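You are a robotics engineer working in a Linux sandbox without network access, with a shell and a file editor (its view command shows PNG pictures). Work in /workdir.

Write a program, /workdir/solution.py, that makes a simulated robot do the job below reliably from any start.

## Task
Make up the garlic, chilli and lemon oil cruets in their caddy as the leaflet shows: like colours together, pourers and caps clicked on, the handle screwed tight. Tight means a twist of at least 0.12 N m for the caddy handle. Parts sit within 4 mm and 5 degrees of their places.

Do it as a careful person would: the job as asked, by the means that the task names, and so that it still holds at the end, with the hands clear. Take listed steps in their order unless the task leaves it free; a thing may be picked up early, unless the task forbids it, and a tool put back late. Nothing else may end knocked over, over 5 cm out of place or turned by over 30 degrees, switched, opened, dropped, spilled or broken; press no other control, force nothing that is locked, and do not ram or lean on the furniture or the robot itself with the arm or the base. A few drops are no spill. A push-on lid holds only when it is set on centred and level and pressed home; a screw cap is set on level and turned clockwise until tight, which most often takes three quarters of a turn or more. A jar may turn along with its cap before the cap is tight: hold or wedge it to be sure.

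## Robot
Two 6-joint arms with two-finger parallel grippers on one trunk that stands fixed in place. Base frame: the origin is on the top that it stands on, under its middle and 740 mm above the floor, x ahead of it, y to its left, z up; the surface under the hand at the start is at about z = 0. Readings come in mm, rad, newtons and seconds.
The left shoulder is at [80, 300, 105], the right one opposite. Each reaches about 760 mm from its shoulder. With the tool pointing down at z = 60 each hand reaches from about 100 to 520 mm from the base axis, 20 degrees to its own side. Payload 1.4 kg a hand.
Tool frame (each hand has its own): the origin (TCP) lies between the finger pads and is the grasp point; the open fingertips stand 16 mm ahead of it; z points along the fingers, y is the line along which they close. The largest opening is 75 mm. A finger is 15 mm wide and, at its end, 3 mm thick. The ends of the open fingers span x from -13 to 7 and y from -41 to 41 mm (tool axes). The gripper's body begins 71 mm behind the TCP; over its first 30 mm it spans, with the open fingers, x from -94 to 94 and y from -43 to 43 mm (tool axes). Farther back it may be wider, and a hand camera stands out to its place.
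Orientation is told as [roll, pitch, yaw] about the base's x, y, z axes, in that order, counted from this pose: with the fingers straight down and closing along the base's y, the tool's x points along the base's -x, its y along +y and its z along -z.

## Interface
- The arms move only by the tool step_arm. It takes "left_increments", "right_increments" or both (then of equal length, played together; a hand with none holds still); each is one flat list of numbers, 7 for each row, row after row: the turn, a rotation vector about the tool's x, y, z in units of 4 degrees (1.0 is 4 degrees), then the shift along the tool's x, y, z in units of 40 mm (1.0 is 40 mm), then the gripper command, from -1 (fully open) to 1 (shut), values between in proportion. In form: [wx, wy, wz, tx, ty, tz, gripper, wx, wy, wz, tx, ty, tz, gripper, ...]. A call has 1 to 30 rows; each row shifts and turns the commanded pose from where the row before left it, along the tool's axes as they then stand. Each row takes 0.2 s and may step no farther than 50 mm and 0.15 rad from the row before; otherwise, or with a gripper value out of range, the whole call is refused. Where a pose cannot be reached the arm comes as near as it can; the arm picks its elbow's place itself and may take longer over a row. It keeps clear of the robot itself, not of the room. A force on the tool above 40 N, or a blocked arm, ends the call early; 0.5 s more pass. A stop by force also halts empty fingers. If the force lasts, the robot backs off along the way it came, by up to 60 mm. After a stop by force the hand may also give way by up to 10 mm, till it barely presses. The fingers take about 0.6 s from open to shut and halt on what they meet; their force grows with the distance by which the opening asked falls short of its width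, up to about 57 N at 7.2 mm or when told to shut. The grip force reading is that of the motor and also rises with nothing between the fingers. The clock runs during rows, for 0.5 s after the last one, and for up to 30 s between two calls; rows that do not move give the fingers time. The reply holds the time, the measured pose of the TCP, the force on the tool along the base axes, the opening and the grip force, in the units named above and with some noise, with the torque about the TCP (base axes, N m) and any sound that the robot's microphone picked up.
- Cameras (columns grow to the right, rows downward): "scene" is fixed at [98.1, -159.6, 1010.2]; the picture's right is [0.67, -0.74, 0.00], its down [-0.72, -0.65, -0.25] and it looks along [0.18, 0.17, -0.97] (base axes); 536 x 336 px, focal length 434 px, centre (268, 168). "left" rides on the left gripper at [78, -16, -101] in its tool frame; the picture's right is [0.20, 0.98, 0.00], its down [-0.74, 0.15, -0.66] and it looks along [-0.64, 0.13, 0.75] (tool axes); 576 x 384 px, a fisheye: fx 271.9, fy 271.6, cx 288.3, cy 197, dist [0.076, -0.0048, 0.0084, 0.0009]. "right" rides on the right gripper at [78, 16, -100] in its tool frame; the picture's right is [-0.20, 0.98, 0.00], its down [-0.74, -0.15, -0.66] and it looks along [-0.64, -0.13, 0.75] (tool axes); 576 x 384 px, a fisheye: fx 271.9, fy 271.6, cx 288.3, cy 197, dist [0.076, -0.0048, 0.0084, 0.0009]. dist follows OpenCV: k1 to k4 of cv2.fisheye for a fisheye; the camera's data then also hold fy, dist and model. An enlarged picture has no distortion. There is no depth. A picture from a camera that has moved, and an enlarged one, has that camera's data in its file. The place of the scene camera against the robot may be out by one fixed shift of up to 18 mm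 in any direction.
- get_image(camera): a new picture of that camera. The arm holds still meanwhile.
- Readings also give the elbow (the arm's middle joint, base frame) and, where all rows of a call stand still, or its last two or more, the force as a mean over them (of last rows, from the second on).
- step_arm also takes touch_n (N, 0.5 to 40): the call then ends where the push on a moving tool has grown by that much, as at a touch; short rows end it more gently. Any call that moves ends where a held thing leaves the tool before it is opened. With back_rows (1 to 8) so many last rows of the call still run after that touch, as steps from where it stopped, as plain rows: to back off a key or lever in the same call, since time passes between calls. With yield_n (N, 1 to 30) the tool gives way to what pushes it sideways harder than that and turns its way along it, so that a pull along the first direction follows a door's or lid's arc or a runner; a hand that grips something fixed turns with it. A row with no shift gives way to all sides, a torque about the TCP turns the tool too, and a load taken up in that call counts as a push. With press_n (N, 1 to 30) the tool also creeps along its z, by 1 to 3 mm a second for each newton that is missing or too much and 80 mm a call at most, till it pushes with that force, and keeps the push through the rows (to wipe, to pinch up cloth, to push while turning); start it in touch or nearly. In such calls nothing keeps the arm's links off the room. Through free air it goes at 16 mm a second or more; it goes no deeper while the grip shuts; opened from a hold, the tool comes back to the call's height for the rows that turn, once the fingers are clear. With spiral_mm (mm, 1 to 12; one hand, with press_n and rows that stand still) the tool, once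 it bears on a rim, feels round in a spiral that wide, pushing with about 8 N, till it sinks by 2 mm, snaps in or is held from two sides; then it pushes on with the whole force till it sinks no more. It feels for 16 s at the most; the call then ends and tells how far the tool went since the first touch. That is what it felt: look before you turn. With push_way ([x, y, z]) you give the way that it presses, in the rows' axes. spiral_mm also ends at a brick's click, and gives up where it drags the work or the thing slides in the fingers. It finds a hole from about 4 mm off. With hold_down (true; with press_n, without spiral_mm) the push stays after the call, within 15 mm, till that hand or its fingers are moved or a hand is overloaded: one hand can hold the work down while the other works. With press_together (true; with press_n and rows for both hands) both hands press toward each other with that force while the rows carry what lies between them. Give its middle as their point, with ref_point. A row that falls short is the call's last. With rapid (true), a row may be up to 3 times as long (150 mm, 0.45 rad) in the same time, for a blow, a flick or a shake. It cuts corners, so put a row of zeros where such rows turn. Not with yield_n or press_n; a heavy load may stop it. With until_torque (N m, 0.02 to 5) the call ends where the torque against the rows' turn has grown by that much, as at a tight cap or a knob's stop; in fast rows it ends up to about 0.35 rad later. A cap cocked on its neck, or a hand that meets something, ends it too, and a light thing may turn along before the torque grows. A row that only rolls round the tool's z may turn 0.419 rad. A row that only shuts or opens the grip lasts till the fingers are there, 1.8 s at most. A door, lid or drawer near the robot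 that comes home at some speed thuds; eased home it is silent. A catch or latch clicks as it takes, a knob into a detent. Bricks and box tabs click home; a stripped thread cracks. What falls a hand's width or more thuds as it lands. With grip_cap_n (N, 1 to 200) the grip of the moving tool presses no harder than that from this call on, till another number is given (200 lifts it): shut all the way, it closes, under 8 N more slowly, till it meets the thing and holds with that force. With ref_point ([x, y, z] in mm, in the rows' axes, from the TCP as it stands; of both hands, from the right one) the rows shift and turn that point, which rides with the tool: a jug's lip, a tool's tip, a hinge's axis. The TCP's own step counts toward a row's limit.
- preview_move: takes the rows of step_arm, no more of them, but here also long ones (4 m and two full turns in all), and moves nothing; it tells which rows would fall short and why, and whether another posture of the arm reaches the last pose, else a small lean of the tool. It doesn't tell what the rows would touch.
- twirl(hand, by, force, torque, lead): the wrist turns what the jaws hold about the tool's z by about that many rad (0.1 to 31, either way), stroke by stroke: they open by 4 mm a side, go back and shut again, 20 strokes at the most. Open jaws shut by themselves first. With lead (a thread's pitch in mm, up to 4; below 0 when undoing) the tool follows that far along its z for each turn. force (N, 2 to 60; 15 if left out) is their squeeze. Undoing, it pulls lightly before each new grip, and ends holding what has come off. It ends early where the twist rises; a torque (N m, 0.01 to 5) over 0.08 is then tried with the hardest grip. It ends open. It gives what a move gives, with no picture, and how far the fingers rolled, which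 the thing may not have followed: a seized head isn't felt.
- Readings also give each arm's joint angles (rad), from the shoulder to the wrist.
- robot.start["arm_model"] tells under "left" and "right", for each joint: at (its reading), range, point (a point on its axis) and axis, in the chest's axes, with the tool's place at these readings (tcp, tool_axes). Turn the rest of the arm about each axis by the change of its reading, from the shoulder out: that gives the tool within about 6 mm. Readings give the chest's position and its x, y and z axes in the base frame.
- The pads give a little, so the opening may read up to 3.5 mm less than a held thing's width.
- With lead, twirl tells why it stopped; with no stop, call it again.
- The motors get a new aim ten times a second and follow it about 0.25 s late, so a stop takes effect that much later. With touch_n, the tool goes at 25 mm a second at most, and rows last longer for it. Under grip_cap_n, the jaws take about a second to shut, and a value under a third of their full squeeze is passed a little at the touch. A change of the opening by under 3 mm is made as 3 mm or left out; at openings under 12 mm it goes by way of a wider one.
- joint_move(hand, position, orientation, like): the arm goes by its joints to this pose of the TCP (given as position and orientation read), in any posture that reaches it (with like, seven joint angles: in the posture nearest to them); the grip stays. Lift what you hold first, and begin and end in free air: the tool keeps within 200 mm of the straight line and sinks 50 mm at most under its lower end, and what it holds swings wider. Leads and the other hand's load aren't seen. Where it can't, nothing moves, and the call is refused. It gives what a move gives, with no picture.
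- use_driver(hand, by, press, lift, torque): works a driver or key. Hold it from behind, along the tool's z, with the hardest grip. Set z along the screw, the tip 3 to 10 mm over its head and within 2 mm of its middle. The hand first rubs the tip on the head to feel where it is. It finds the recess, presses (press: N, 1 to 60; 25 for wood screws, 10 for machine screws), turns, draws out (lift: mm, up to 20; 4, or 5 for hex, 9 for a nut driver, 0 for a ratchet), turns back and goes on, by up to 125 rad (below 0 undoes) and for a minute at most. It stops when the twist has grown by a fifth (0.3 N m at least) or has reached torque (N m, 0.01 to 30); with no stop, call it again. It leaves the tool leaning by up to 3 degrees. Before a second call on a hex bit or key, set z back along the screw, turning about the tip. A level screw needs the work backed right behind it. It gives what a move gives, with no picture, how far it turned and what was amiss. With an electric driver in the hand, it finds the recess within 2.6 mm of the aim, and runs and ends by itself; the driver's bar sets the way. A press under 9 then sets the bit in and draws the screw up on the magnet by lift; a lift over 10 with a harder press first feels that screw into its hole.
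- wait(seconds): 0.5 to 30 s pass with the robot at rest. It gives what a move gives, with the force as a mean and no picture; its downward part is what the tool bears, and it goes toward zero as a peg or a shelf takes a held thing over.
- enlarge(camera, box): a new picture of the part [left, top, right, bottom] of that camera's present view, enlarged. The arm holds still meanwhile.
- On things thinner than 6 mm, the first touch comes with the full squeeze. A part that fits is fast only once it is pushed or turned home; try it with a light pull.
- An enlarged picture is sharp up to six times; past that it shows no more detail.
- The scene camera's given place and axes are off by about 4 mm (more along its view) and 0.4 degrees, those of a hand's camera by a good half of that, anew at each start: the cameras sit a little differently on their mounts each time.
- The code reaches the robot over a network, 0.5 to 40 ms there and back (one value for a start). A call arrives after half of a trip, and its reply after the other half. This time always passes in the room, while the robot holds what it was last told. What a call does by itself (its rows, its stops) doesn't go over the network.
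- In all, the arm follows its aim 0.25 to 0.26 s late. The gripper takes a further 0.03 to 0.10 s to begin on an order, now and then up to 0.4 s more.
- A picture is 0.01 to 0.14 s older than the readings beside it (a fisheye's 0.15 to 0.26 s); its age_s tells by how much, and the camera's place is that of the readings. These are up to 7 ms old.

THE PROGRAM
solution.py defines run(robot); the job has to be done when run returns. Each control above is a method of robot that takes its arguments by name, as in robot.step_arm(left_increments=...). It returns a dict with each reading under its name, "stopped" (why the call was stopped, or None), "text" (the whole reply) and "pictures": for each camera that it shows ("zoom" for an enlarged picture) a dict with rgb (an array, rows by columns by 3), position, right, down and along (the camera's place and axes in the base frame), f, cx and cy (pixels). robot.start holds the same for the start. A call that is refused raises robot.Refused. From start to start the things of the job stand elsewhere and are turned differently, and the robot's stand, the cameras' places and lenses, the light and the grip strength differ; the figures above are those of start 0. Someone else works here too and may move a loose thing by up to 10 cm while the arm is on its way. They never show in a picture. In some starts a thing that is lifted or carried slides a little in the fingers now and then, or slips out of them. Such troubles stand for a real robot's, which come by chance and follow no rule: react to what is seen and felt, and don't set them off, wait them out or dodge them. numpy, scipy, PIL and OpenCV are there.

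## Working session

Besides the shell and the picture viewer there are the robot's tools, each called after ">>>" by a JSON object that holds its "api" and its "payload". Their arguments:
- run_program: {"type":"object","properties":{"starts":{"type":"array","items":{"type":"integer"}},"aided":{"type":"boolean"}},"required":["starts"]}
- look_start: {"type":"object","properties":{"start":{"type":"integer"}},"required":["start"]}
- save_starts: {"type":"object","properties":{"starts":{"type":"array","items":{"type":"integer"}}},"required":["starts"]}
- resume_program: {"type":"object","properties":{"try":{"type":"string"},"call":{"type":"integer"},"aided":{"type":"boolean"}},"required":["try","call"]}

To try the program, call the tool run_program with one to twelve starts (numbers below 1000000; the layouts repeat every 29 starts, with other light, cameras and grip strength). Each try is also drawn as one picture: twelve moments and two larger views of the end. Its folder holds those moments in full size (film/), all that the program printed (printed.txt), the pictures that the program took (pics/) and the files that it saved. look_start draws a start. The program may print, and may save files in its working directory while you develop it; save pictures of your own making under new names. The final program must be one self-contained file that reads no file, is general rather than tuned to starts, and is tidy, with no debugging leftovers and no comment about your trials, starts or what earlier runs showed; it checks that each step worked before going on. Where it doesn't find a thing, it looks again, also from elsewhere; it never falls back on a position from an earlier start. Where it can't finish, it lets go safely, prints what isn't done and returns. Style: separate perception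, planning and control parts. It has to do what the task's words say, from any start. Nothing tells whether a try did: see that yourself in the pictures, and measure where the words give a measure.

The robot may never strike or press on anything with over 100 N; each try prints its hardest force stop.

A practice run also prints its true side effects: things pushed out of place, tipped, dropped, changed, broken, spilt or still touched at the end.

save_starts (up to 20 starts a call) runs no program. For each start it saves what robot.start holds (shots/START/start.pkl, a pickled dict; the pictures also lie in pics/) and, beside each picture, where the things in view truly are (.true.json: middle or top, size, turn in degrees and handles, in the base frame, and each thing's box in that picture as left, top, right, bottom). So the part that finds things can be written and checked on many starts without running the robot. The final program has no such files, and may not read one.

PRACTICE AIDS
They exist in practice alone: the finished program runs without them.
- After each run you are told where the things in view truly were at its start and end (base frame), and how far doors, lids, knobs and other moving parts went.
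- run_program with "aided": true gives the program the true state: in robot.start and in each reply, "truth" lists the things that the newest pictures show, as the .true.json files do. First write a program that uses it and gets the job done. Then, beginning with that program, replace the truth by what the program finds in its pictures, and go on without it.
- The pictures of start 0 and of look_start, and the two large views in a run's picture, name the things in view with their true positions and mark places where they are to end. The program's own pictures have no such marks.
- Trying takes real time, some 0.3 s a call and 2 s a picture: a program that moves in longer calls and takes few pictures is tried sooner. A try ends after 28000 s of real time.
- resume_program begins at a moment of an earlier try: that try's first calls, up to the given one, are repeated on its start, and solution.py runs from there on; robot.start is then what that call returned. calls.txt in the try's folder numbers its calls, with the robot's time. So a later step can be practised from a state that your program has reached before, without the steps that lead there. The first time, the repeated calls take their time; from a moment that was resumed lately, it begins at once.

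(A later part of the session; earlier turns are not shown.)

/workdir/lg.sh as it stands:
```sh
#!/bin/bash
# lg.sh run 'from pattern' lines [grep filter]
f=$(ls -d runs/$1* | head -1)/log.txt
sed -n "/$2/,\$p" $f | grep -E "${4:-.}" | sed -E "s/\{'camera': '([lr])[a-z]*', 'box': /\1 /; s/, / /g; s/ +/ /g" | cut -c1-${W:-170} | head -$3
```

>>> {"api": "run_program", "payload": {"starts": [30,2,5,22,28,9], "aided": true}}

```text
start 30: the program ran to its end; ended at 1080 s after 697 calls; force stops 0; side effects: none; picture: runs/024_start30/film.png
truly, at the start (base frame, mm): cruet caddy middle [251.0, 138.0, 15.0], turned -3.0 degrees; garlic oil cruet middle [258.0, 337.0, 62.0], turned -90.0 degrees; garlic infuser middle [390.0, -180.0, 54.0], turned -90.0 degrees; chilli oil cruet middle [370.0, 337.0, 62.0], turned -90.0 degrees; chilli infuser middle [390.0, -30.0, 54.0], turned -90.0 degrees; lemon oil cruet middle [280.0, 435.0, 62.0], turned -90.0 degrees; lemon infuser middle [390.0, -105.0, 54.0], turned -90.0 degrees; white pourer middle [312.0, -105.0, 33.0], turned -90.0 degrees; white spout cap middle [246.0, -35.0, 15.0], turned -90.0 degrees; red pourer middle [312.0, -183.0, 33.0], turned -90.0 degrees; red spout cap middle [246.0, -105.0, 15.0], turned -90.0 degrees; yellow pourer middle [312.0, -27.0, 33.0], turned -90.0 degrees; yellow spout cap middle [248.0, -149.0, 12.0], turned -61.0 degrees; caddy handle middle [385.0, 435.0, 114.0], turned -90.0 degrees; cruet tray middle [320.0, 385.0, 13.0], turned -90.0 degrees; pourer tray middle [320.0, -105.0, 13.0], turned -90.0 degrees
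truly, at the end (base frame, mm): cruet caddy middle [249.0, 140.0, 15.0], turned -6.0 degrees; garlic oil cruet middle [256.0, 192.0, 72.0], turned -155.0 degrees; garlic infuser middle [257.0, 192.0, 94.0], turned -32.0 degrees; chilli oil cruet middle [203.0, 119.0, 72.0], turned -155.0 degrees; chilli infuser middle [202.0, 118.0, 94.0], turned -95.0 degrees; lemon oil cruet middle [291.0, 109.0, 72.0], turned -151.0 degrees; lemon infuser middle [292.0, 109.0, 94.0], turned -80.0 degrees; white pourer middle [256.0, 192.0, 147.0], turned -66.0 degrees; white spout cap middle [256.0, 192.0, 171.0], turned -65.0 degrees; red pourer middle [203.0, 119.0, 147.0], turned -52.0 degrees; red spout cap middle [203.0, 119.0, 171.0], turned -78.0 degrees; yellow pourer middle [291.0, 109.0, 147.0], turned -65.0 degrees; yellow spout cap middle [291.0, 109.0, 171.0], turned -90.0 degrees; caddy handle middle [249.0, 140.0, 124.0], turned -118.0 degrees; cruet tray middle [320.0, 385.0, 13.0], turned -90.0 degrees; dishcloth middle [114.0, -603.0, 13.0], its own corners [[255.0, -570.0, 1.0], [194.0, -715.0, 1.0], [-2.0, -598.0, 1.0], [50.0, -442.0, 1.0]], 41% lying open
Trying again: the fingers did not close on the white infuser
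Trying again: the left hand was stopped: stopped in row 4 (left hand): the held thing left the tool; the commanded pose is now the measured one
Trying again: the handle slipped out of the fingers
calls 697 pics 145 cpu 114

start 2: the program ran to its end; ended at 1268 s after 767 calls; force stops 0; side effects: none; picture: runs/024_start2/film.png
truly, at the start (base frame, mm): cruet caddy middle [183.0, 116.0, 15.0], turned 0.0 degrees; garlic oil cruet middle [206.0, 289.0, 62.0], turned -93.0 degrees; garlic infuser middle [340.0, -230.0, 54.0], turned -90.0 degrees; chilli oil cruet middle [318.0, 284.0, 62.0], turned -93.0 degrees; chilli infuser middle [340.0, -80.0, 54.0], turned -90.0 degrees; lemon oil cruet middle [233.0, 386.0, 62.0], turned -93.0 degrees; lemon infuser middle [340.0, -155.0, 54.0], turned -90.0 degrees; white pourer middle [262.0, -155.0, 33.0], turned -90.0 degrees; white spout cap middle [196.0, -85.0, 15.0], turned -90.0 degrees; red pourer middle [262.0, -233.0, 33.0], turned -90.0 degrees; red spout cap middle [196.0, -155.0, 15.0], turned -90.0 degrees; yellow pourer middle [262.0, -77.0, 33.0], turned -90.0 degrees; yellow spout cap middle [173.0, -227.0, 12.0], turned 168.0 degrees; caddy handle middle [337.0, 381.0, 114.0], turned -93.0 degrees; cruet tray middle [270.0, 334.0, 13.0], turned -93.0 degrees; leaflet middle [543.0, -165.0, 133.0], turned -89.0 degrees
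truly, at the end (base frame, mm): cruet caddy middle [184.0, 117.0, 15.0], turned -2.0 degrees; garlic oil cruet middle [186.0, 169.0, 72.0], turned -155.0 degrees; chilli oil cruet middle [138.0, 92.0, 72.0], turned -170.0 degrees; lemon oil cruet middle [228.0, 89.0, 72.0], turned 175.0 degrees; lemon infuser middle [228.0, 89.0, 94.0], turned -62.0 degrees; white pourer middle [186.0, 169.0, 147.0], turned -76.0 degrees; white spout cap middle [186.0, 169.0, 171.0], turned -76.0 degrees; red pourer middle [138.0, 92.0, 147.0], turned -32.0 degrees; red spout cap middle [138.0, 92.0, 171.0], turned -96.0 degrees; yellow pourer middle [228.0, 89.0, 147.0], turned -76.0 degrees; yellow spout cap middle [228.0, 89.0, 171.0], turned -178.0 degrees; caddy handle middle [184.0, 117.0, 124.0], turned -118.0 degrees; cruet tray middle [270.0, 334.0, 13.0], turned -93.0 degrees; pourer tray middle [274.0, -156.0, 13.0], turned -89.0 degrees; basket middle [370.0, -655.0, 20.0], turned -90.0 degrees; dishcloth middle [64.0, -653.0, 13.0], its own corners [[205.0, -620.0, 1.0], [144.0, -765.0, 1.0], [-52.0, -648.0, 1.0], [0.0, -492.0, 1.0]], 41% lying open
Stopped, since there is no way to take the red cap. Not done: red cap
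calls 767 pics 159 cpu 179

start 5: the program ran to its end; ended at 1169 s after 716 calls; force stops 0; side effects: none; picture: runs/024_start5/film.png
truly, at the start (base frame, mm): cruet caddy middle [372.0, 93.0, 15.0], turned -20.0 degrees; garlic oil cruet middle [258.0, 287.0, 62.0], turned -90.0 degrees; garlic infuser middle [390.0, -230.0, 54.0], turned -90.0 degrees; chilli oil cruet middle [370.0, 287.0, 62.0], turned -90.0 degrees; chilli infuser middle [390.0, -80.0, 54.0], turned -90.0 degrees; lemon oil cruet middle [280.0, 385.0, 62.0], turned -90.0 degrees; lemon infuser middle [390.0, -155.0, 54.0], turned -90.0 degrees; white pourer middle [312.0, -155.0, 33.0], turned -90.0 degrees; white spout cap middle [246.0, -85.0, 15.0], turned -90.0 degrees; red pourer middle [312.0, -233.0, 33.0], turned -90.0 degrees; red spout cap middle [246.0, -155.0, 15.0], turned -90.0 degrees; yellow pourer middle [312.0, -77.0, 33.0], turned -90.0 degrees; yellow spout cap middle [222.0, -247.0, 12.0], turned -114.0 degrees; caddy handle middle [385.0, 385.0, 114.0], turned -90.0 degrees; cruet tray middle [320.0, 335.0, 13.0], turned -90.0 degrees; pourer tray middle [320.0, -155.0, 13.0], turned -90.0 degrees
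truly, at the end (base frame, mm): cruet caddy middle [372.0, 93.0, 15.0], turned -20.0 degrees; garlic oil cruet middle [390.0, 142.0, 72.0], turned -120.0 degrees; garlic infuser middle [390.0, 142.0, 94.0], turned -47.0 degrees; chilli oil cruet middle [321.0, 83.0, 72.0], turned -123.0 degrees; chilli infuser middle [322.0, 83.0, 94.0], turned -79.0 degrees; lemon oil cruet middle [405.0, 52.0, 72.0], turned -169.0 degrees; lemon infuser middle [405.0, 53.0, 94.0], turned -64.0 degrees; white pourer middle [390.0, 142.0, 147.0], turned -48.0 degrees; white spout cap middle [390.0, 142.0, 171.0], turned -47.0 degrees; red pourer middle [321.0, 83.0, 147.0], turned -49.0 degrees; red spout cap middle [321.0, 83.0, 171.0], turned -62.0 degrees; yellow pourer middle [405.0, 52.0, 147.0], turned -64.0 degrees; yellow spout cap middle [405.0, 52.0, 171.0], turned -103.0 degrees; caddy handle middle [372.0, 93.0, 124.0], turned -91.0 degrees; cruet tray middle [320.0, 335.0, 13.0], turned -90.0 degrees; pourer tray middle [320.0, -155.0, 13.0], turned -90.0 degrees
Trying again: the yellow cap lies the other way round
calls 716 pics 150 cpu 158

start 22: the program ran to its end; ended at 569 s after 292 calls; force stops 0; side effects: none; picture: runs/024_start22/film.png
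truly, at the start (base frame, mm): cruet caddy middle [233.0, -155.0, 15.0], turned 177.0 degrees; garlic oil cruet middle [275.0, 25.0, 62.0], turned -80.0 degrees; garlic infuser middle [386.0, -494.0, 54.0], turned -90.0 degrees; chilli oil cruet middle [385.0, 44.0, 62.0], turned -80.0 degrees; chilli infuser middle [387.0, -344.0, 54.0], turned -90.0 degrees; lemon oil cruet middle [280.0, 125.0, 62.0], turned -80.0 degrees; lemon infuser middle [387.0, -419.0, 54.0], turned -90.0 degrees; white pourer middle [309.0, -418.0, 33.0], turned -90.0 degrees; white spout cap middle [243.0, -348.0, 15.0], turned -90.0 degrees; red pourer middle [308.0, -496.0, 33.0], turned -90.0 degrees; red spout cap middle [243.0, -418.0, 15.0], turned -90.0 degrees; yellow pourer middle [309.0, -340.0, 33.0], turned -90.0 degrees; yellow spout cap middle [219.0, -520.0, 11.0], turned 165.0 degrees; caddy handle middle [384.0, 143.0, 114.0], turned -80.0 degrees; cruet tray middle [328.0, 82.0, 13.0], turned -80.0 degrees; pourer tray middle [317.0, -418.0, 13.0], turned -90.0 degrees
truly, at the end (base frame, mm): cruet caddy middle [233.0, -155.0, 15.0], turned 177.0 degrees; garlic oil cruet middle [230.0, -207.0, 72.0], turned -129.0 degrees; garlic infuser middle [232.0, -207.0, 94.0], turned -46.0 degrees; chilli oil cruet middle [280.0, -132.0, 72.0], turned -115.0 degrees; chilli infuser middle [280.0, -132.0, 94.0], turned -35.0 degrees; lemon oil cruet middle [190.0, -127.0, 72.0], turned -115.0 degrees; lemon infuser middle [332.0, -366.0, 31.0], turned -89.0 degrees; white pourer middle [309.0, -419.0, 33.0], turned -91.0 degrees; white spout cap middle [243.0, -348.0, 15.0], turned -90.0 degrees; red pourer middle [308.0, -496.0, 33.0], turned -90.0 degrees; red spout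 cap middle [243.0, -418.0, 15.0], turned -90.0 degrees; yellow pourer middle [310.0, -332.0, 33.0], turned -85.0 degrees; yellow spout cap middle [219.0, -520.0, 11.0], turned 165.0 degrees; caddy handle middle [384.0, 143.0, 114.0], turned -80.0 degrees; pourer tray middle [317.0, -418.0, 13.0], turned -90.0 degrees; leaflet middle [593.0, -365.0, 133.0], turned -84.0 degrees
Trying again: the caddy is not where it was
Trying again: the right arm did not get through: stopped in row 5 (right hand): the held thing left the tool; the commanded pose is now the measured one
Trying again: the yellow infuser slipped out of the fingers
Stopped, since not found: yellow infuser. Not done: yellow infuser, white pourer, red pourer, yellow pourer, white cap, red cap, yellow cap, handle
calls 292 pics 80 cpu 125

start 28: the program ran to its end; ended at 1079 s after 686 calls; force stops 0; side effects: none; picture: runs/024_start28/film.png
truly, at the start (base frame, mm): cruet caddy middle [181.0, -14.0, 15.0], turned -14.0 degrees; garlic oil cruet middle [213.0, 182.0, 62.0], turned -87.0 degrees; garlic infuser middle [340.0, -330.0, 54.0], turned -90.0 degrees; chilli oil cruet middle [324.0, 187.0, 62.0], turned -87.0 degrees; chilli infuser middle [340.0, -180.0, 54.0], turned -90.0 degrees; lemon oil cruet middle [230.0, 281.0, 62.0], turned -87.0 degrees; lemon infuser middle [340.0, -255.0, 54.0], turned -90.0 degrees; white pourer middle [262.0, -255.0, 33.0], turned -90.0 degrees; white spout cap middle [196.0, -185.0, 15.0], turned -90.0 degrees; red pourer middle [262.0, -333.0, 33.0], turned -90.0 degrees; red spout cap middle [196.0, -255.0, 15.0], turned -90.0 degrees; yellow pourer middle [262.0, -177.0, 33.0], turned -90.0 degrees; yellow spout cap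 middle [201.0, -355.0, 12.0], turned 88.0 degrees; caddy handle middle [335.0, 286.0, 114.0], turned -87.0 degrees; leaflet middle [538.0, -223.0, 133.0], turned -85.0 degrees; pourer tray middle [270.0, -255.0, 13.0], turned -90.0 degrees
truly, at the end (base frame, mm): cruet caddy middle [181.0, -14.0, 15.0], turned -15.0 degrees; garlic oil cruet middle [194.0, 36.0, 72.0], turned -131.0 degrees; garlic infuser middle [194.0, 37.0, 94.0], turned -29.0 degrees; chilli oil cruet middle [131.0, -28.0, 72.0], turned -162.0 degrees; chilli infuser middle [131.0, -27.0, 94.0], turned -44.0 degrees; lemon oil cruet middle [218.0, -51.0, 72.0], turned -162.0 degrees; lemon infuser middle [218.0, -50.0, 94.0], turned -44.0 degrees; white pourer middle [194.0, 36.0, 147.0], turned -43.0 degrees; white spout cap middle [194.0, 36.0, 171.0], turned -44.0 degrees; red pourer middle [131.0, -28.0, 147.0], turned 1.0 degrees; red spout cap middle [131.0, -28.0, 171.0], turned 3.0 degrees; yellow pourer middle [218.0, -51.0, 147.0], turned -59.0 degrees; yellow spout cap middle [218.0, -51.0, 171.0], turned -142.0 degrees; caddy handle middle [181.0, -14.0, 124.0], turned -122.0 degrees; pourer tray middle [270.0, -255.0, 13.0], turned -90.0 degrees; cruet tray middle [272.0, 233.0, 13.0], turned -87.0 degrees
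calls 686 pics 139 cpu 115

start 9: the program ran to its end; ended at 606 s after 436 calls; force stops 0; side effects: none; picture: runs/024_start9/film.png
truly, at the start (base frame, mm): cruet caddy middle [276.0, 152.0, 15.0], turned -29.0 degrees; garlic oil cruet middle [258.0, 337.0, 62.0], turned -90.0 degrees; garlic infuser middle [390.0, -180.0, 54.0], turned -90.0 degrees; chilli oil cruet middle [370.0, 337.0, 62.0], turned -90.0 degrees; chilli infuser middle [390.0, -30.0, 54.0], turned -90.0 degrees; lemon oil cruet middle [280.0, 435.0, 62.0], turned -90.0 degrees; lemon infuser middle [390.0, -105.0, 54.0], turned -90.0 degrees; white pourer middle [312.0, -105.0, 33.0], turned -90.0 degrees; white spout cap middle [246.0, -35.0, 15.0], turned -90.0 degrees; red pourer middle [312.0, -183.0, 33.0], turned -90.0 degrees; red spout cap middle [246.0, -105.0, 15.0], turned -90.0 degrees; yellow pourer middle [312.0, -27.0, 33.0], turned -90.0 degrees; yellow spout cap middle [193.0, -184.0, 7.0], turned -175.0 degrees; caddy handle middle [385.0, 435.0, 114.0], turned -90.0 degrees; cruet tray middle [320.0, 385.0, 13.0], turned -90.0 degrees; leaflet middle [585.0, -191.0, 133.0], turned -96.0 degrees
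truly, at the end (base frame, mm): cruet caddy middle [276.0, 152.0, 15.0], turned -29.0 degrees; garlic oil cruet middle [301.0, 198.0, 72.0], turned -149.0 degrees; garlic infuser middle [302.0, 198.0, 94.0], turned -61.0 degrees; chilli oil cruet middle [224.0, 151.0, 72.0], turned -133.0 degrees; chilli infuser middle [223.0, 151.0, 94.0], turned -88.0 degrees; lemon oil cruet middle [304.0, 108.0, 72.0], turned -134.0 degrees; lemon infuser middle [304.0, 108.0, 94.0], turned -89.0 degrees; white pourer middle [301.0, 198.0, 147.0], turned -59.0 degrees; white spout cap middle [301.0, 198.0, 171.0], turned -59.0 degrees; red pourer middle [224.0, 151.0, 147.0], turned -44.0 degrees; red spout cap middle [224.0, 151.0, 171.0], turned -71.0 degrees; yellow pourer middle [304.0, 108.0, 147.0], turned -74.0 degrees; yellow spout cap middle [193.0, -184.0, 7.0], turned -175.0 degrees; caddy handle middle [385.0, 435.0, 114.0], turned -90.0 degrees; cruet tray middle [320.0, 385.0, 13.0], turned -90.0 degrees; dishcloth middle [114.0, -603.0, 13.0], its own corners [[255.0, -570.0, 1.0], [194.0, -715.0, 1.0], [-2.0, -598.0, 1.0], [50.0, -442.0, 1.0]], 41% lying open
Stopped, since there is no way to take the yellow cap. Not done: yellow cap, handle
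calls 436 pics 107 cpu 116
```

```bash
cd /workdir
cp -r src src_bak5; W=200 ./lg.sh 024_start30 '== carry ..handle' 400 | grep -v "^ [a-z]* \(pourer\|cap\|infuser\|cruet\) \|^ tray" | sed -E 's/ t=[0-9.]+//' | head -130
```

```text
== carry ['handle'] cpu 98
#528 step l n=15 p=[344.1 188.1 255.2] F=[-1.9 2.0 -2.9] M=[-0.02 -0.05 -0.03] w=27.0 
#529 PIC 132 {'camera': 'left'}
 handle seen m0.94 t1.0 s0 v0.63 b0.9; d [ 0.29 0.27 -0.07] at [343.7 191.9 150.7] lean 1.2 true [346. 191. 151.] 1
== mount_handle ['' 'handle'] cpu 99
#530 step r n=26 p=[276.3 62.6 201.4] F=[-0.2 -1.9 -1.3] M=[0.0 0.03 0.02] w=74.7 
#531 PIC 133 {'camera': 'right'}
 handle seen m0.82 t1.0 s1 v0.90 b1.4; d [-0.74 0.51 0.37] at [342.7 192.6 151.1] lean 1.2 true [346. 190. 151.] 1
#532 step r n=26 p=[235.6 -382.7 299.2] F=[1.0 0.6 1.0] M=[-0.04 -0.02 -0.04] w=74.7 
#533 step l n=12 p=[247.3 135.9 259.1] F=[0.5 -0.4 0.1] M=[-0.02 0.02 -0.01] w=27.0 
STROKE [40. 52.]
#534 step l n=15 p=[244.1 133.4 257.9] F=[-0.23 2.24 -3.45] M=[0.01 0.05 -0.01] w=27.0 
#535 step l n=2 p=[246.2 132.8 252.4] F=[-0.6 -0.9 -0.3] M=[-0.01 0.01 -0.02] w=27.0 
#536 step l n=2 p=[245.0 134.0 251.1] F=[-0.4 -0.2 -0.5] M=[0.02 0.01 0.05] w=27.0 
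#537 step l n=2 p=[244.8 133.3 251.2] F=[-0.4 0.4 -0.6] M=[0.01 0.04 -0.02] w=27.0 
#538 PIC 134 l [250 0 360 110]}
 handle seen m0.99 t1.0 s0 v0.33 b0.5; d [ 0.03 -0.03 0.01] at [246.5 139.5 148. ] lean 0.1 true [249. 138. 148.] 0
 REL handle off [-0.49 -0.08 23.31] lean 0.1 sig [2.97 2.66 1.56] true [ -2. 0. 133.]
#539 step r n=30 p=[180.9 -53.0 208.6] F=[0.3 0.6 2.8] M=[-0.03 0.02 0.0] w=74.7 
#540 step r n=5 p=[203.7 -6.1 156.3] F=[0.4 -1.8 0.2] M=[-0.04 0.0 -0.03] w=74.7 
#541 step r n=13 p=[254.3 -14.2 146.2] F=[0.0 -0.3 -1.3] M=[-0.04 -0.03 0.02] w=74.7 
#542 PIC 135 {'camera': 'right'}
 caddy seen m0.70 t0.1 s0 v0.64 b3.3; m0.69 t0.1 s0 v0.64 b5.7; d [0.15 0.45 0.57] at [246.8 139.4 15.7] lean 0.2 true [251. 138. 15.] 0
 handle seen m0.78 t1.0 s0 v0.46 b1.9; d [-0.36 0.09 -0.03] at [246.2 139.6 148. ] lean 0.2 true [249. 138. 148.] 0
#543 PIC 136 r [257 145 409 297]}
 caddy seen m0.65 t0.5 s0 v0.49 b0.2; m0.66 t0.5 s0 v0.49 b5.2; d [-0.04 -0.01 -0.01] at [246.8 139.4 15.7] lean 0.2 true [251. 138. 15.] 0
 handle seen m0.88 t1.0 s2 v0.46 b0.5; d [-0.08 -0.29 0.01] at [246.1 139.3 148. ] lean 0.4 true [249. 138. 148.] 0
 REL handle off [-1.3 -0.47 23.35] lean 0.2 sig [0.52 1.39 0.98] true [ -2. 0. 133.]
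#544 step r n=20 p=[231.2 -25.8 180.8] F=[1.0 0.1 0.2] M=[-0.01 -0.04 0.0] w=74.7 
#545 PIC 137 {'camera': 'right'}
 caddy seen m0.69 t0.9 s0 v0.53 b3.2; m0.69 t0.9 s0 v0.53 b5.8; d [-0.7 -0.44 -0.41] at [246.8 139.4 15.7] lean 0.2 true [251. 138. 15.] 0
 handle seen m0.81 t1.0 s0 v0.76 b0.4; d [-0.02 0. -0. ] at [246. 139.1 148. ] lean 0.4 true [249. 137. 148.] 0
#546 PIC 138 r [350 36 498 184]}
 caddy seen m0.67 t0.8 s0 v0.40 b0.2; m0.69 t0.8 s0 v0.40 b4.9; d [ 0.04 -0. -0.03] at [246.8 139.3 15.7] lean 0.2 true [251. 138. 15.] 0
 handle seen m0.89 t1.0 s0 v0.60 b0.2; d [-0.06 -0.27 0.22] at [246. 138.8 148.2] lean 0.4 true [249. 137. 148.] 0
 REL handle off [-1.38 -1.02 23.59] lean 0.3 sig [0.14 0.51 0.44] true [ -2. -1. 133.]
#547 step l n=2 p=[246.8 133.3 245.3] F=[0.2 -0.9 1.9] M=[0.03 -0.05 0.02] w=27.0 
#548 PIC 139 l [251 0 361 110]}
 handle seen m0.98 t1.0 s1 v0.32 b0.6; d [ 0.25 -0.04 0.01] at [248.2 139.1 142.3] lean 0.2 true [250. 137. 142.] 0
 REL handle off [ 1.16 -0.58 17.64] lean 0.2 sig [1.28 1.14 0.71] true [ -1. -1. 127.]
#549 PIC 140 r [350 39 493 182]}
 caddy seen m0.69 t0.8 s0 v0.38 b0.1; m0.71 t0.8 s0 v0.38 b5.0; d [ 0.01 -0.01 0.01] at [246.8 139.3 15.7] lean 0.2 true [251. 138. 15.] 0
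 handle seen m0.90 t1.0 s2 v0.60 b0.9; d [-0.91 -0.21 -0.24] at [247.3 138.9 142.1] lean 0.4 true [250. 137. 142.] 0
 REL handle off [-0.19 -0.92 17.4 ] lean 0.3 sig [0.14 0.61 0.63] true [ -1. -1. 127.]
#550 step r n=19 p=[231.9 -382.4 300.3] F=[0.1 0.6 0.7] M=[-0.01 -0.01 0.0] w=74.7 
#551 step l n=2 p=[246.4 134.3 243.2] F=[-0.1 -0.4 0.0] M=[0.02 0.02 0.03] w=27.0 
#552 step l n=2 p=[246.4 134.2 243.2] F=[-0.4 -0.7 1.6] M=[0.01 0.0 0.0] w=27.0 
#553 step l n=2 p=[247.3 134.6 242.5] F=[-0.2 -1.4 -1.1] M=[-0.01 0.01 -0.03] w=27.0 
#554 step l n=2 p=[247.0 134.3 242.5] F=[0.4 -1.2 0.1] M=[0.02 -0.01 0.03] w=27.0 
#555 step l n=2 p=[246.6 133.2 238.8] F=[1.4 -0.1 -0.1] M=[0.05 0.02 -0.03] w=27.0 
#556 step l n=2 p=[246.3 132.9 236.6] F=[0.7 -0.4 -0.6] M=[0.01 0.06 -0.02] w=27.0 
#557 step l n=2 p=[246.3 133.7 231.8] F=[1.2 -1.6 1.2] M=[0.13 0.25 0.0] w=27.0 
#558 step l n=2 p=[246.5 134.0 231.7] F=[0.5 -0.9 2.7] M=[0.32 0.19 -0.01] w=27.0 
#559 step l n=1 p=[245.8 133.1 231.4] F=[0.4 2.6 2.4] M=[0.11 0.23 -0.08] w=27.0 
#560 step l n=1 p=[246.2 133.4 230.9] F=[-1.1 1.4 6.7] M=[0.08 0.06 0.0] w=27.0 
#561 step l n=5 p=[246.8 133.9 231.6] F=[-1.0 1.8 -0.9] M=[0.06 0.13 0.02] w=27.0 
#562 step l n=30 p=[252.2 138.8 231.1] F=[-2.4 0.7 -0.5] M=[-0.11 -0.35 0.01] w=27.0 
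#563 step l n=2 p=[253.7 139.0 231.7] F=[-4.6 1.3 -6.7] M=[-0.25 -0.35 0.07] w=27.0 
#564 step l n=2 p=[251.9 139.5 231.0] F=[-0.7 -0.4 3.0] M=[0.21 0.06 -0.03] w=27.0 
== release ['' 'handle' ''] cpu 107
#565 step l n=3 p=[252.1 139.5 230.7] F=[-0.14 0.17 0.83] M=[0.02 0.03 -0.05] w=39.9 
#566 step l n=3 p=[254.3 139.2 252.9] F=[-0.6 0.1 0.9] M=[0.05 0.02 0.07] w=39.9 
== tighten ['handle'] cpu 107
PLAN handle ('left' 'cost 0.3 tilt 35 open 44' None)
 REACH left caddy 0.5
 REACH left handle 0.9
#567 step l n=12 p=[247.2 138.5 277.7] F=[0.8 -0.6 0.8] M=[0.02 -0.02 -0.02] w=43.8 
#568 PIC 141 {'camera': 'left'}
 handle seen m0.89 t1.0 s1 v0.52 b0.7; d [ 0.35 0.21 -0.11] at [247.4 139.6 128.6] lean 0.3 true [251. 138. 128.] 0
#569 PIC 142 l [207 0 381 174]}
 handle seen m0.97 t1.0 s0 v0.54 b0.1; d [ 0.15 -0.09 -0.11] at [247.6 139.5 128.6] lean 0.4 true [251. 138. 128.] 0
#570 step l n=3 p=[245.8 137.9 254.3] F=[1.0 -0.3 0.6] M=[0.03 0.04 -0.03] w=43.8 
#571 PIC 143 l [191 0 393 202]}
 handle seen m0.94 t1.0 s0 v0.63 b1.5; d [-0.02 -0.24 -0.06] at [247.6 139.5 128.5] lean 0.4 true [251. 138. 128.] 0
#572 step l n=3 p=[246.7 138.2 233.7] F=[1.2 -0.8 1.0] M=[0.02 0.04 0.0] w=43.8 {'touch_n': 12} 
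#573 PIC 144 l [179 14 394 229]}
 handle seen m0.93 t1.0 s0 v0.65 b1.3; d [ 0.34 0.44 -0.02] at [247.6 139.5 128.5] lean 0.4 true [251. 138. 128.] 0
#574 step l n=2 p=[247.9 138.4 233.9] F=[-1.5 0.2 -2.3] M=[-0.03 -0.03 0.04] w=43.8 
STROKE [52. 52.]
#575 step l n=19 p=[246.4 132.6 230.9] F=[0.53 0.81 -0.23] M=[-0.02 0.01 -0.05] w=43.8 
#576 step l n=2 p=[245.2 133.0 231.3] F=[0.1 0.1 -1.2] M=[-0.03 0.01 0.01] w=43.8 
== close_on ['' 'handle'] cpu 109
#577 step l n=3 p=[245.0 133.4 231.5] F=[0.63 -0.17 0.39] M=[0.09 0.05 0.06] w=26.7 
#578 step l n=30 p=[252.9 141.5 230.4] F=[-1.9 1.2 0.4] M=[0.06 -0.15 0.04] w=26.7 {'until_torque': 0.2} 
#579 step l n=4 p=[252.9 141.3 230.3] F=[-1.76 -0.16 0.1] M=[-0.04 -0.11 0.05] w=26.7 {'until_torque': 0.2} 
#580 wait l n=0 p=[252.9 141.4 230.3] F=[-1.32 -0.22 -0.09] M=[-0.05 -0.09 0.02] w=26.7 {'seconds': 0.5} 
#581 step l n=3 p=[252.9 141.3 230.3] F=[-0.88 -0.23 -0.64] M=[0.06 0.01 0.0] w=39.6 
#582 step l n=30 p=[245.9 131.8 232.1] F=[0.1 0.3 0.8] M=[0.05 -0.05 -0.01] w=39.6 
#583 step l n=4 p=[245.1 132.1 231.2] F=[0.29 1.29 -1.46] M=[-0.02 0.03 -0.01] w=39.6 
== close_on ['' 'handle'] cpu 109
#584 step l n=3 p=[245.1 132.3 231.4] F=[0.33 0.73 0.27] M=[-0.09 0.01 -0.01] w=26.7 
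#585 step l n=30 p=[252.6 141.2 230.4] F=[-1.7 -0.7 -0.3] M=[0.12 -0.03 0.02] w=26.7 {'until_torque': 0.2} 
#586 step l n=4 p=[252.8 141.2 230.4] F=[-1.4 -1.02 -0.07] M=[0.12 -0.03 0.07] w=26.7 {'until_torque': 0.2} 
#587 wait l n=0 p=[252.8 141.2 230.4] F=[-0.94 -0.66 0.22] M=[0.11 -0.03 0.02] w=26.7 {'seconds': 0.5} 
#588 step l n=3 p=[252.7 141.2 230.4] F=[-0.11 -0.24 -0.1] M=[0.04 -0.01 0.01] w=39.6 
#589 step l n=30 p=[244.1 132.1 231.0] F=[0.5 2.2 -3.8] M=[-0.01 0.0 -0.05] w=39.6 
#590 step l n=4 p=[243.6 131.9 231.4] F=[-0.13 0.84 -1.13] M=[0.01 -0.01 -0.03] w=39.6 
#591 step l n=2 p=[245.0 132.3 231.5] F=[-0.5 -0.9 -0.2] M=[0.01 0.01 0.0] w=39.6 
== close_on ['' 'handle'] cpu 109
#592 step l n=3 p=[245.3 133.3 231.4] F=[-1.01 -0.49 0.4] M=[-0.03 -0.08 0.07] w=26.7 
#593 step l n=30 p=[252.5 141.2 230.4] F=[0.7 0.9 2.8] M=[-0.02 -0.05 0.0] w=26.7 {'until_torque': 0.2} 
#594 step l n=4 p=[252.9 141.5 230.3] F=[-2.4 0.95 0.09] M=[-0.13 -0.22 0.04] w=26.7 {'until_torque': 0.2} 
#595 wait l n=0 p=[252.9 141.5 230.3] F=[-1.89 0.84 -0.06] M=[-0.1 -0.22 0.05] w=26.7 {'seconds': 0.5} 
#596 step l n=3 p=[254.2 140.3 230.8] F=[0.37 0.16 0.52] M=[0.03 -0.03 0.01] w=39.9 
#597 step l n=30 p=[245.0 133.6 231.5] F=[0.1 1.5 -0.6] M=[-0.06 0.02 -0.04] w=39.9 
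#598 step l n=4 p=[244.9 133.6 231.1] F=[-0.1 1.36 -1.23] M=[0.02 0.04 -0.03] w=39.9 
#599 step l n=2 p=[245.3 132.2 232.6] F=[0.4 -0.2 0.5] M=[0.02 0.01 -0.02] w=39.9 
== close_on ['' 'handle'] cpu 110
#600 step l n=3 p=[245.7 133.1 232.2] F=[0.07 -0.2 0.73] M=[0.02 -0.05 0.02] w=26.7 
#601 step l n=30 p=[252.6 140.8 231.1] F=[-2.0 -1.0 -0.3] M=[0.12 -0.09 0.03] w=26.7 {'until_torque': 0.2} 
#602 step l n=4 p=[252.5 140.3 231.1] F=[-1.46 0.3 0.25] M=[-0.12 -0.13 0.01] w=26.7 {'until_torque': 0.2} 
#603 wait l n=0 p=[252.5 140.3 231.1] F=[-1.25 -0.04 -0.33] M=[-0.08 -0.14 0.03] w=26.7 {'seconds': 0.5} 
#604 step l n=3 p=[252.6 140.3 231.4] F=[-0.37 -0.51 -0.46] M=[0.02 -0.03 0.02] w=39.6 
#605 step l n=30 p=[245.1 133.5 232.4] F=[0.1 1.6 -1.3] M=[-0.03 0.02 -0.03] w=39.6 
#606 step l n=4 p=[244.3 132.2 232.3] F=[0.08 1.59 -1.47] M=[-0.03 0.01 -0.05] w=39.6 
#607 step l n=2 p=[244.8 132.5 232.5] F=[0.4 -0.1 -0.3] M=[0.0 0.02 0.01] w=39.6 
== close_on ['' 'handle'] cpu 110
#608 step l n=3 p=[245.0 133.4 232.4] F=[-0.15 -0.42 0.56] M=[-0.04 0.0 0.07] w=27.0 
#609 step l n=30 p=[252.6 141.2 231.4] F=[-1.7 1.1 -0.9] M=[-0.1 -0.06 0.04] w=27.0 {'until_torque': 0.2} 
#610 step l n=4 p=[252.8 141.4 231.4] F=[-1.35 0.74 -0.22] M=[-0.12 -0.13 0.03] w=27.0 {'until_torque': 0.2} 
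#611 wait l n=0 p=[252.8 141.4 231.4] F=[-1.62 0.25 -0.22] M=[-0.02 -0.1 0.01] w=27.0 {'seconds': 0.5} 
#612 step l n=3 p=[253.9 140.6 231.5] F=[-0.16 -0.11 -0.16] M=[0.0 0.01 -0.02] w=39.9 
#613 step l n=30 p=[245.2 133.8 231.9] F=[-0.4 1.2 -1.2] M=[-0.06 0.04 -0.04] w=39.9 
#614 step l n=4 p=[245.3 133.9 232.1] F=[-0.19 0.79 -0.35] M=[-0.01 -0.03 -0.02] w=39.9 
#615 step l n=2 p=[245.7 132.8 231.6] F=[-0.7 0.9 0.2] M=[0.01 0.04 0.04] w=39.9 
== close_on ['' 'handle'] cpu 110
#616 step l n=3 p=[245.8 132.8 231.6] F=[0.54 -0.11 0.69] M=[0.02 0.11 -0.02] w=26.4 
#617 step l n=30 p=[252.2 139.9 230.4] F=[-0.8 -0.1 0.0] M=[-0.06 0.04 0.03] w=26.4 {'until_torque': 0.2} 
#618 step l n=4 p=[252.3 139.7 230.3] F=[-1.24 0.16 0.31] M=[-0.13 -0.01 -0.03] w=26.4 {'until_torque': 0.2} 
#619 wait l n=0 p=[252.3 139.7 230.3] F=[-0.89 0.2 -0.17] M=[-0.11 -0.05 0.02] w=26.4 {'seconds': 0.5} 
```

```bash
cd /workdir && for s in 30 2 5 28; do echo "--- $s"; grep -n "STROKE\|== release.*handle" runs/024_start$s/log.txt | tr '\n' ' '; echo; awk '/== tighten/{f=1} f' runs/024_start$s/log.txt | grep -E "wait|until_torque" | sed -E 's/ t=[0-9.]+//; s/p=\[[^]]*\] //; s/F=\[[^]]*\] //; s/M=\[[^,]*,[^,]*, /Mz=/; s/\{[^}]*\}//; s/, / /g; s/ +/ /g' | cut -c1-140 | tail -12; done
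```

```text
--- 30
1229:STROKE [40. 52.] 1297:== release ['', 'handle', ''] cpu 107 1325:STROKE [52. 52.] 1458:== release ['', 'handle'] cpu 111 
#674 step l n=4 Mz=0.2] w=26.7 
#675 wait l n=0 Mz=0.16] w=26.7 
#677 wait l n=0 Mz=0.14] w=26.7 
#678 wait l n=0 Mz=0.14] w=26.7 
#679 wait l n=0 Mz=0.13] w=26.7 
#680 wait l n=0 Mz=0.13] w=26.7 
#686 step l n=30 Mz=-0.06] w=26.7 stopped in row 4 (left hand): the torque grew by the amount asked; the commanded pose is now the measured 
#687 wait l n=0 Mz=0.11] w=26.7 
#689 wait l n=0 Mz=0.3] w=26.7 
#690 wait l n=0 Mz=0.24] w=26.7 
#691 wait l n=0 Mz=0.24] w=26.7 
#692 wait l n=0 Mz=0.24] w=26.7 
--- 2
1205:STROKE [36. 56.] 1290:== release ['', 'handle', ''] cpu 110 1319:STROKE [48. 48.] 1482:== release ['', 'handle'] cpu 114 
#702 step l n=30 Mz=-0.1] w=26.7 stopped in row 6 (left hand): the torque grew by the amount asked; the commanded pose is now the measured o
#703 wait l n=0 Mz=-0.09] w=26.7 
#705 wait l n=0 Mz=0.15] w=26.7 
#706 wait l n=0 Mz=0.12] w=26.7 
#707 wait l n=0 Mz=0.18] w=26.7 
#708 wait l n=0 Mz=0.15] w=26.7 
#715 step l n=30 Mz=-0.09] w=26.4 stopped in row 5 (left hand): the torque grew by the amount asked; the commanded pose is now the measured 
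#716 wait l n=0 Mz=-0.06] w=26.4 
#718 wait l n=0 Mz=0.32] w=26.4 
#719 wait l n=0 Mz=0.23] w=26.4 
#720 wait l n=0 Mz=0.26] w=26.4 
#721 wait l n=0 Mz=0.26] w=26.4 
--- 5
1234:STROKE [64. 32.] 1304:== release ['', 'handle', ''] cpu 152 1330:STROKE [56. 52.] 1486:== release ['', 'handle'] cpu 156 
#692 step l n=30 Mz=-0.09] w=26.5 stopped in row 5 (left hand): the torque grew by the amount asked; the commanded pose is now the measured 
#693 wait l n=0 Mz=-0.05] w=26.5 
#695 wait l n=0 Mz=0.2] w=26.5 
#696 wait l n=0 Mz=0.17] w=26.5 
#697 wait l n=0 Mz=0.17] w=26.5 
#698 wait l n=0 Mz=0.17] w=26.5 
#703 step l n=30 Mz=-0.05] w=26.5 stopped in row 5 (left hand): the torque grew by the amount asked; the commanded pose is now the measured 
#704 wait l n=0 Mz=0.02] w=26.5 
#706 wait l n=0 Mz=0.34] w=26.5 
#707 wait l n=0 Mz=0.25] w=26.5 
#708 wait l n=0 Mz=0.28] w=26.5 
#709 wait l n=0 Mz=0.25] w=26.5 
--- 28
1132:STROKE [24. 60.] 1185:== release ['', 'handle', ''] cpu 104 1214:STROKE [40. 44.] 1390:== release ['', 'handle'] cpu 108 
#658 step l n=28 Mz=-0.13] w=26.9 stopped in row 4 (left hand): the torque grew by the amount asked; the commanded pose is now the measured 
#659 wait l n=0 Mz=-0.08] w=26.9 
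#661 wait l n=0 Mz=0.16] w=26.7 
#662 wait l n=0 Mz=0.13] w=26.7 
#663 wait l n=0 Mz=0.17] w=26.7 
#664 wait l n=0 Mz=0.17] w=26.7 
#670 step l n=28 Mz=-0.12] w=26.9 stopped in row 4 (left hand): the torque grew by the amount asked; the commanded pose is now the measured 
#671 wait l n=0 Mz=-0.07] w=26.9 
#673 wait l n=0 Mz=0.25] w=26.7 
#674 wait l n=0 Mz=0.22] w=26.7 
#675 wait l n=0 Mz=0.17] w=26.7 
#676 wait l n=0 Mz=0.17] w=26.7 
```

```bash
cd /workdir && grep -n "PRINT" runs/024_start30/log.txt | cut -c1-150; n=$(grep -n "did not close on" runs/024_start30/log.txt | head -1 | cut -d: -f1); sed -n "$((n-26)),$((n+22))p" runs/024_start30/log.txt | sed -E 's/ t=[0-9.]+//; s/M=\[[^]]*\] //; s/, / /g; s/ +/ /g' | cut -c1-170
```

```text
401:PRINT #137 Trying again: the fingers did not close on the white infuser
1176:PRINT #512 Trying again: the left hand was stopped: stopped in row 4 (left hand): the held thing left the tool; the commanded pose is now the mea
1177:PRINT #512 Trying again: the handle slipped out of the fingers
1477:PRINT #697 calls 697 pics 145 cpu 114
 white infuser seen m0.59 t1.0 s0 v0.31 b0.2; m0.56 t1.0 s1 v0.24 b4.7; d [-0.02 -0.02 -0. ] at [ 389. -178.2 53.6] lean 0.1 true [ 390. -180. 54.] 0
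 white cruet seen m0.78 t1.0 s0 v0.86 b0.2; d [ 0.01 0. -0. ] at [249.5 191.2 72.2] lean 0.3 true [255. 190. 72.] 0
 handle seen m0.75 t1.0 s0 v0.88 b0.6; d [-0.24 -0. 0.04] at [378.3 437.4 113.8] lean 0.1 true [385. 435. 114.] 0
 tray seen m0.77 t1.0 s0 v0.50 b0.3; d [-0. 0.04 -0. ] at [ 318. -105. 5.2] lean 0.2 true [ 320. -105. 13.] 0
 REACH right white infuser 2.9
#126 step r n=10 p=[384.1 -180.5 154.8] F=[0.0 -0.8 0.2] w=45.9 
#127 PIC 37 {'camera': 'right'}
 red infuser seen m0.83 t0.8 s0 v0.87 b4.2; d [ 0.48 -0.49 -0.52] at [387.3 -27.8 53.4] lean 0.2 true [390. -30. 54.] 0
 yellow infuser seen m0.83 t0.9 s1 v0.81 b0.4; d [ 0.35 0.54 -0.06] at [ 388.3 -103. 53.4] lean 0.1 true [ 390. -105. 54.] 0
 white infuser seen m0.66 t0.9 s1 v0.81 b0.3; m0.67 t0.9 s0 v0.81 b5.5; d [-0.41 -0.39 0.29] at [ 389. -178.3 53.5] lean 0.1 true [ 390. -180. 54.] 0
 tray seen m0.93 t1.0 s0 v0.16 b0.4; d [-0.06 -0. 0.02] at [ 318. -105. 5.2] lean 0.2 true [ 320. -105. 13.] 0
#128 PIC 38 {'camera': 'right' 'box': [198 0 339 141]}
 white infuser seen m0.83 t0.9 s1 v0.85 b0.1; d [-0.13 -0.01 0.16] at [ 388.8 -178.2 53.6] lean 0.1 true [ 390. -180. 54.] 0
#129 step r n=3 p=[384.4 -179.2 135.1] F=[0.2 -0.6 0.4] w=45.9 
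#130 PIC 39 {'camera': 'right' 'box': [186 0 357 171]}
 white infuser seen m0.84 t0.6 s0 v0.92 b1.8; d [-0.16 0.07 0.14] at [ 388.8 -178.2 53.6] lean 0.1 true [ 390. -180. 54.] 0
#131 step r n=3 p=[385.0 -179.4 111.5] F=[-0.4 -0.4 0.4] w=45.9 {'touch_n': 12} 
#132 step r n=2 p=[385.0 -179.4 111.5] F=[-0.8 0.9 -0.2] w=45.9 
#133 step r n=2 p=[384.3 -179.4 111.0] F=[0.6 0.4 0.4] w=45.9 
#134 PIC 40 {'camera': 'right' 'box': [171 0 386 215]}
 white infuser seen m0.83 t0.6 s0 v0.92 b1.7; d [-0.04 0.18 0.2 ] at [ 388.8 -178.2 53.6] lean 0.1 true [ 390. -180. 54.] 0
 tray seen m0.61 t1.0 s0 v0.16 b0.5; d [ 0.1 0.03 -0.02] at [ 317.9 -104.9 5.2] lean 0.2 true [ 320. -105. 13.] 0
== close_on ['' 'white infuser'] cpu 36
#135 step r n=3 p=[384.5 -180.2 110.4] F=[0.35 0.45 1.03] w=33.9 
#136 step r n=3 p=[384.5 -180.0 110.4] F=[-0.16 -0.2 -0.2] w=45.9 
#137 step r n=4 p=[384.4 -180.8 146.7] F=[0.1 -0.6 -0.3] w=45.9 
PRINT #137 Trying again: the fingers did not close on the white infuser
== pick ['white infuser'] cpu 36
PLAN white infuser ('right' 'cost 2.9 tilt 45 open 46' None)
 REACH right caddy 2.2
 REACH right white infuser 1.9
#138 step r n=3 p=[383.6 -179.7 158.4] F=[-0.3 -0.4 -0.8] w=45.9 
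#139 PIC 41 {'camera': 'right'}
 red infuser seen m0.84 t0.8 s1 v0.87 b2.6; d [ 0.91 -0.63 -0.15] at [387.2 -27.8 53.3] lean 0.2 true [390. -30. 54.] 0
 yellow infuser seen m0.85 t0.9 s0 v0.80 b0.4; d [ 0.04 0.16 -0.06] at [ 388.1 -103. 53.4] lean 0.1 true [ 390. -105. 54.] 0
 white infuser seen m0.74 t0.9 s1 v0.80 b0.3; d [-0.49 -0.41 0.17] at [ 388.7 -178.2 53.6] lean 0.1 true [ 390. -180. 54.] 0
 tray seen m0.92 t1.0 s0 v0.15 b0.4; d [-0.03 0. 0.01] at [ 317.9 -104.9 5.1] lean 0.2 true [ 320. -105. 13.] 0
#140 PIC 42 {'camera': 'right' 'box': [200 0 336 136]}
 white infuser seen m0.88 t0.9 s0 v0.82 b0.1; d [-0.09 -0.02 0.06] at [ 388.7 -178.2 53.6] lean 0.2 true [ 390. -180. 54.] 0
#141 step r n=3 p=[383.7 -179.7 137.7] F=[0.1 0.2 0.5] w=45.9 
#142 step r n=2 p=[384.1 -180.5 132.9] F=[-0.6 0.0 -0.1] w=45.9 
#143 PIC 43 {'camera': 'right' 'box': [186 0 362 176]}
 white infuser seen m0.89 t0.6 s1 v0.92 b1.8; d [-0.25 -1.03 -0.28] at [ 388.6 -178.2 53.6] lean 0.2 true [ 390. -180. 54.] 0
#144 step r n=3 p=[384.2 -180.2 113.2] F=[1.1 -0.7 -0.3] w=45.9 {'touch_n': 12} 
#145 step r n=2 p=[384.8 -181.1 113.4] F=[0.0 2.2 0.0] w=45.9 
#146 step r n=2 p=[384.0 -180.6 112.2] F=[0.6 0.0 0.9] w=45.9 
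#147 PIC 44 {'camera': 'right' 'box': [171 0 384 213]}
 white infuser seen m0.86 t0.6 s1 v0.92 b1.5; d [-0.48 0.62 0.01] at [ 388.6 -178.2 53.6] lean 0.2 true [ 390. -180. 54.] 0
 tray hidden m0.38 t1.0 s0 v0.16 b0.4; d [0. 0. 0.] at [ 317.8 -104.9 5.1] lean 0.2 true [ 320. -105. 13.] 0
```

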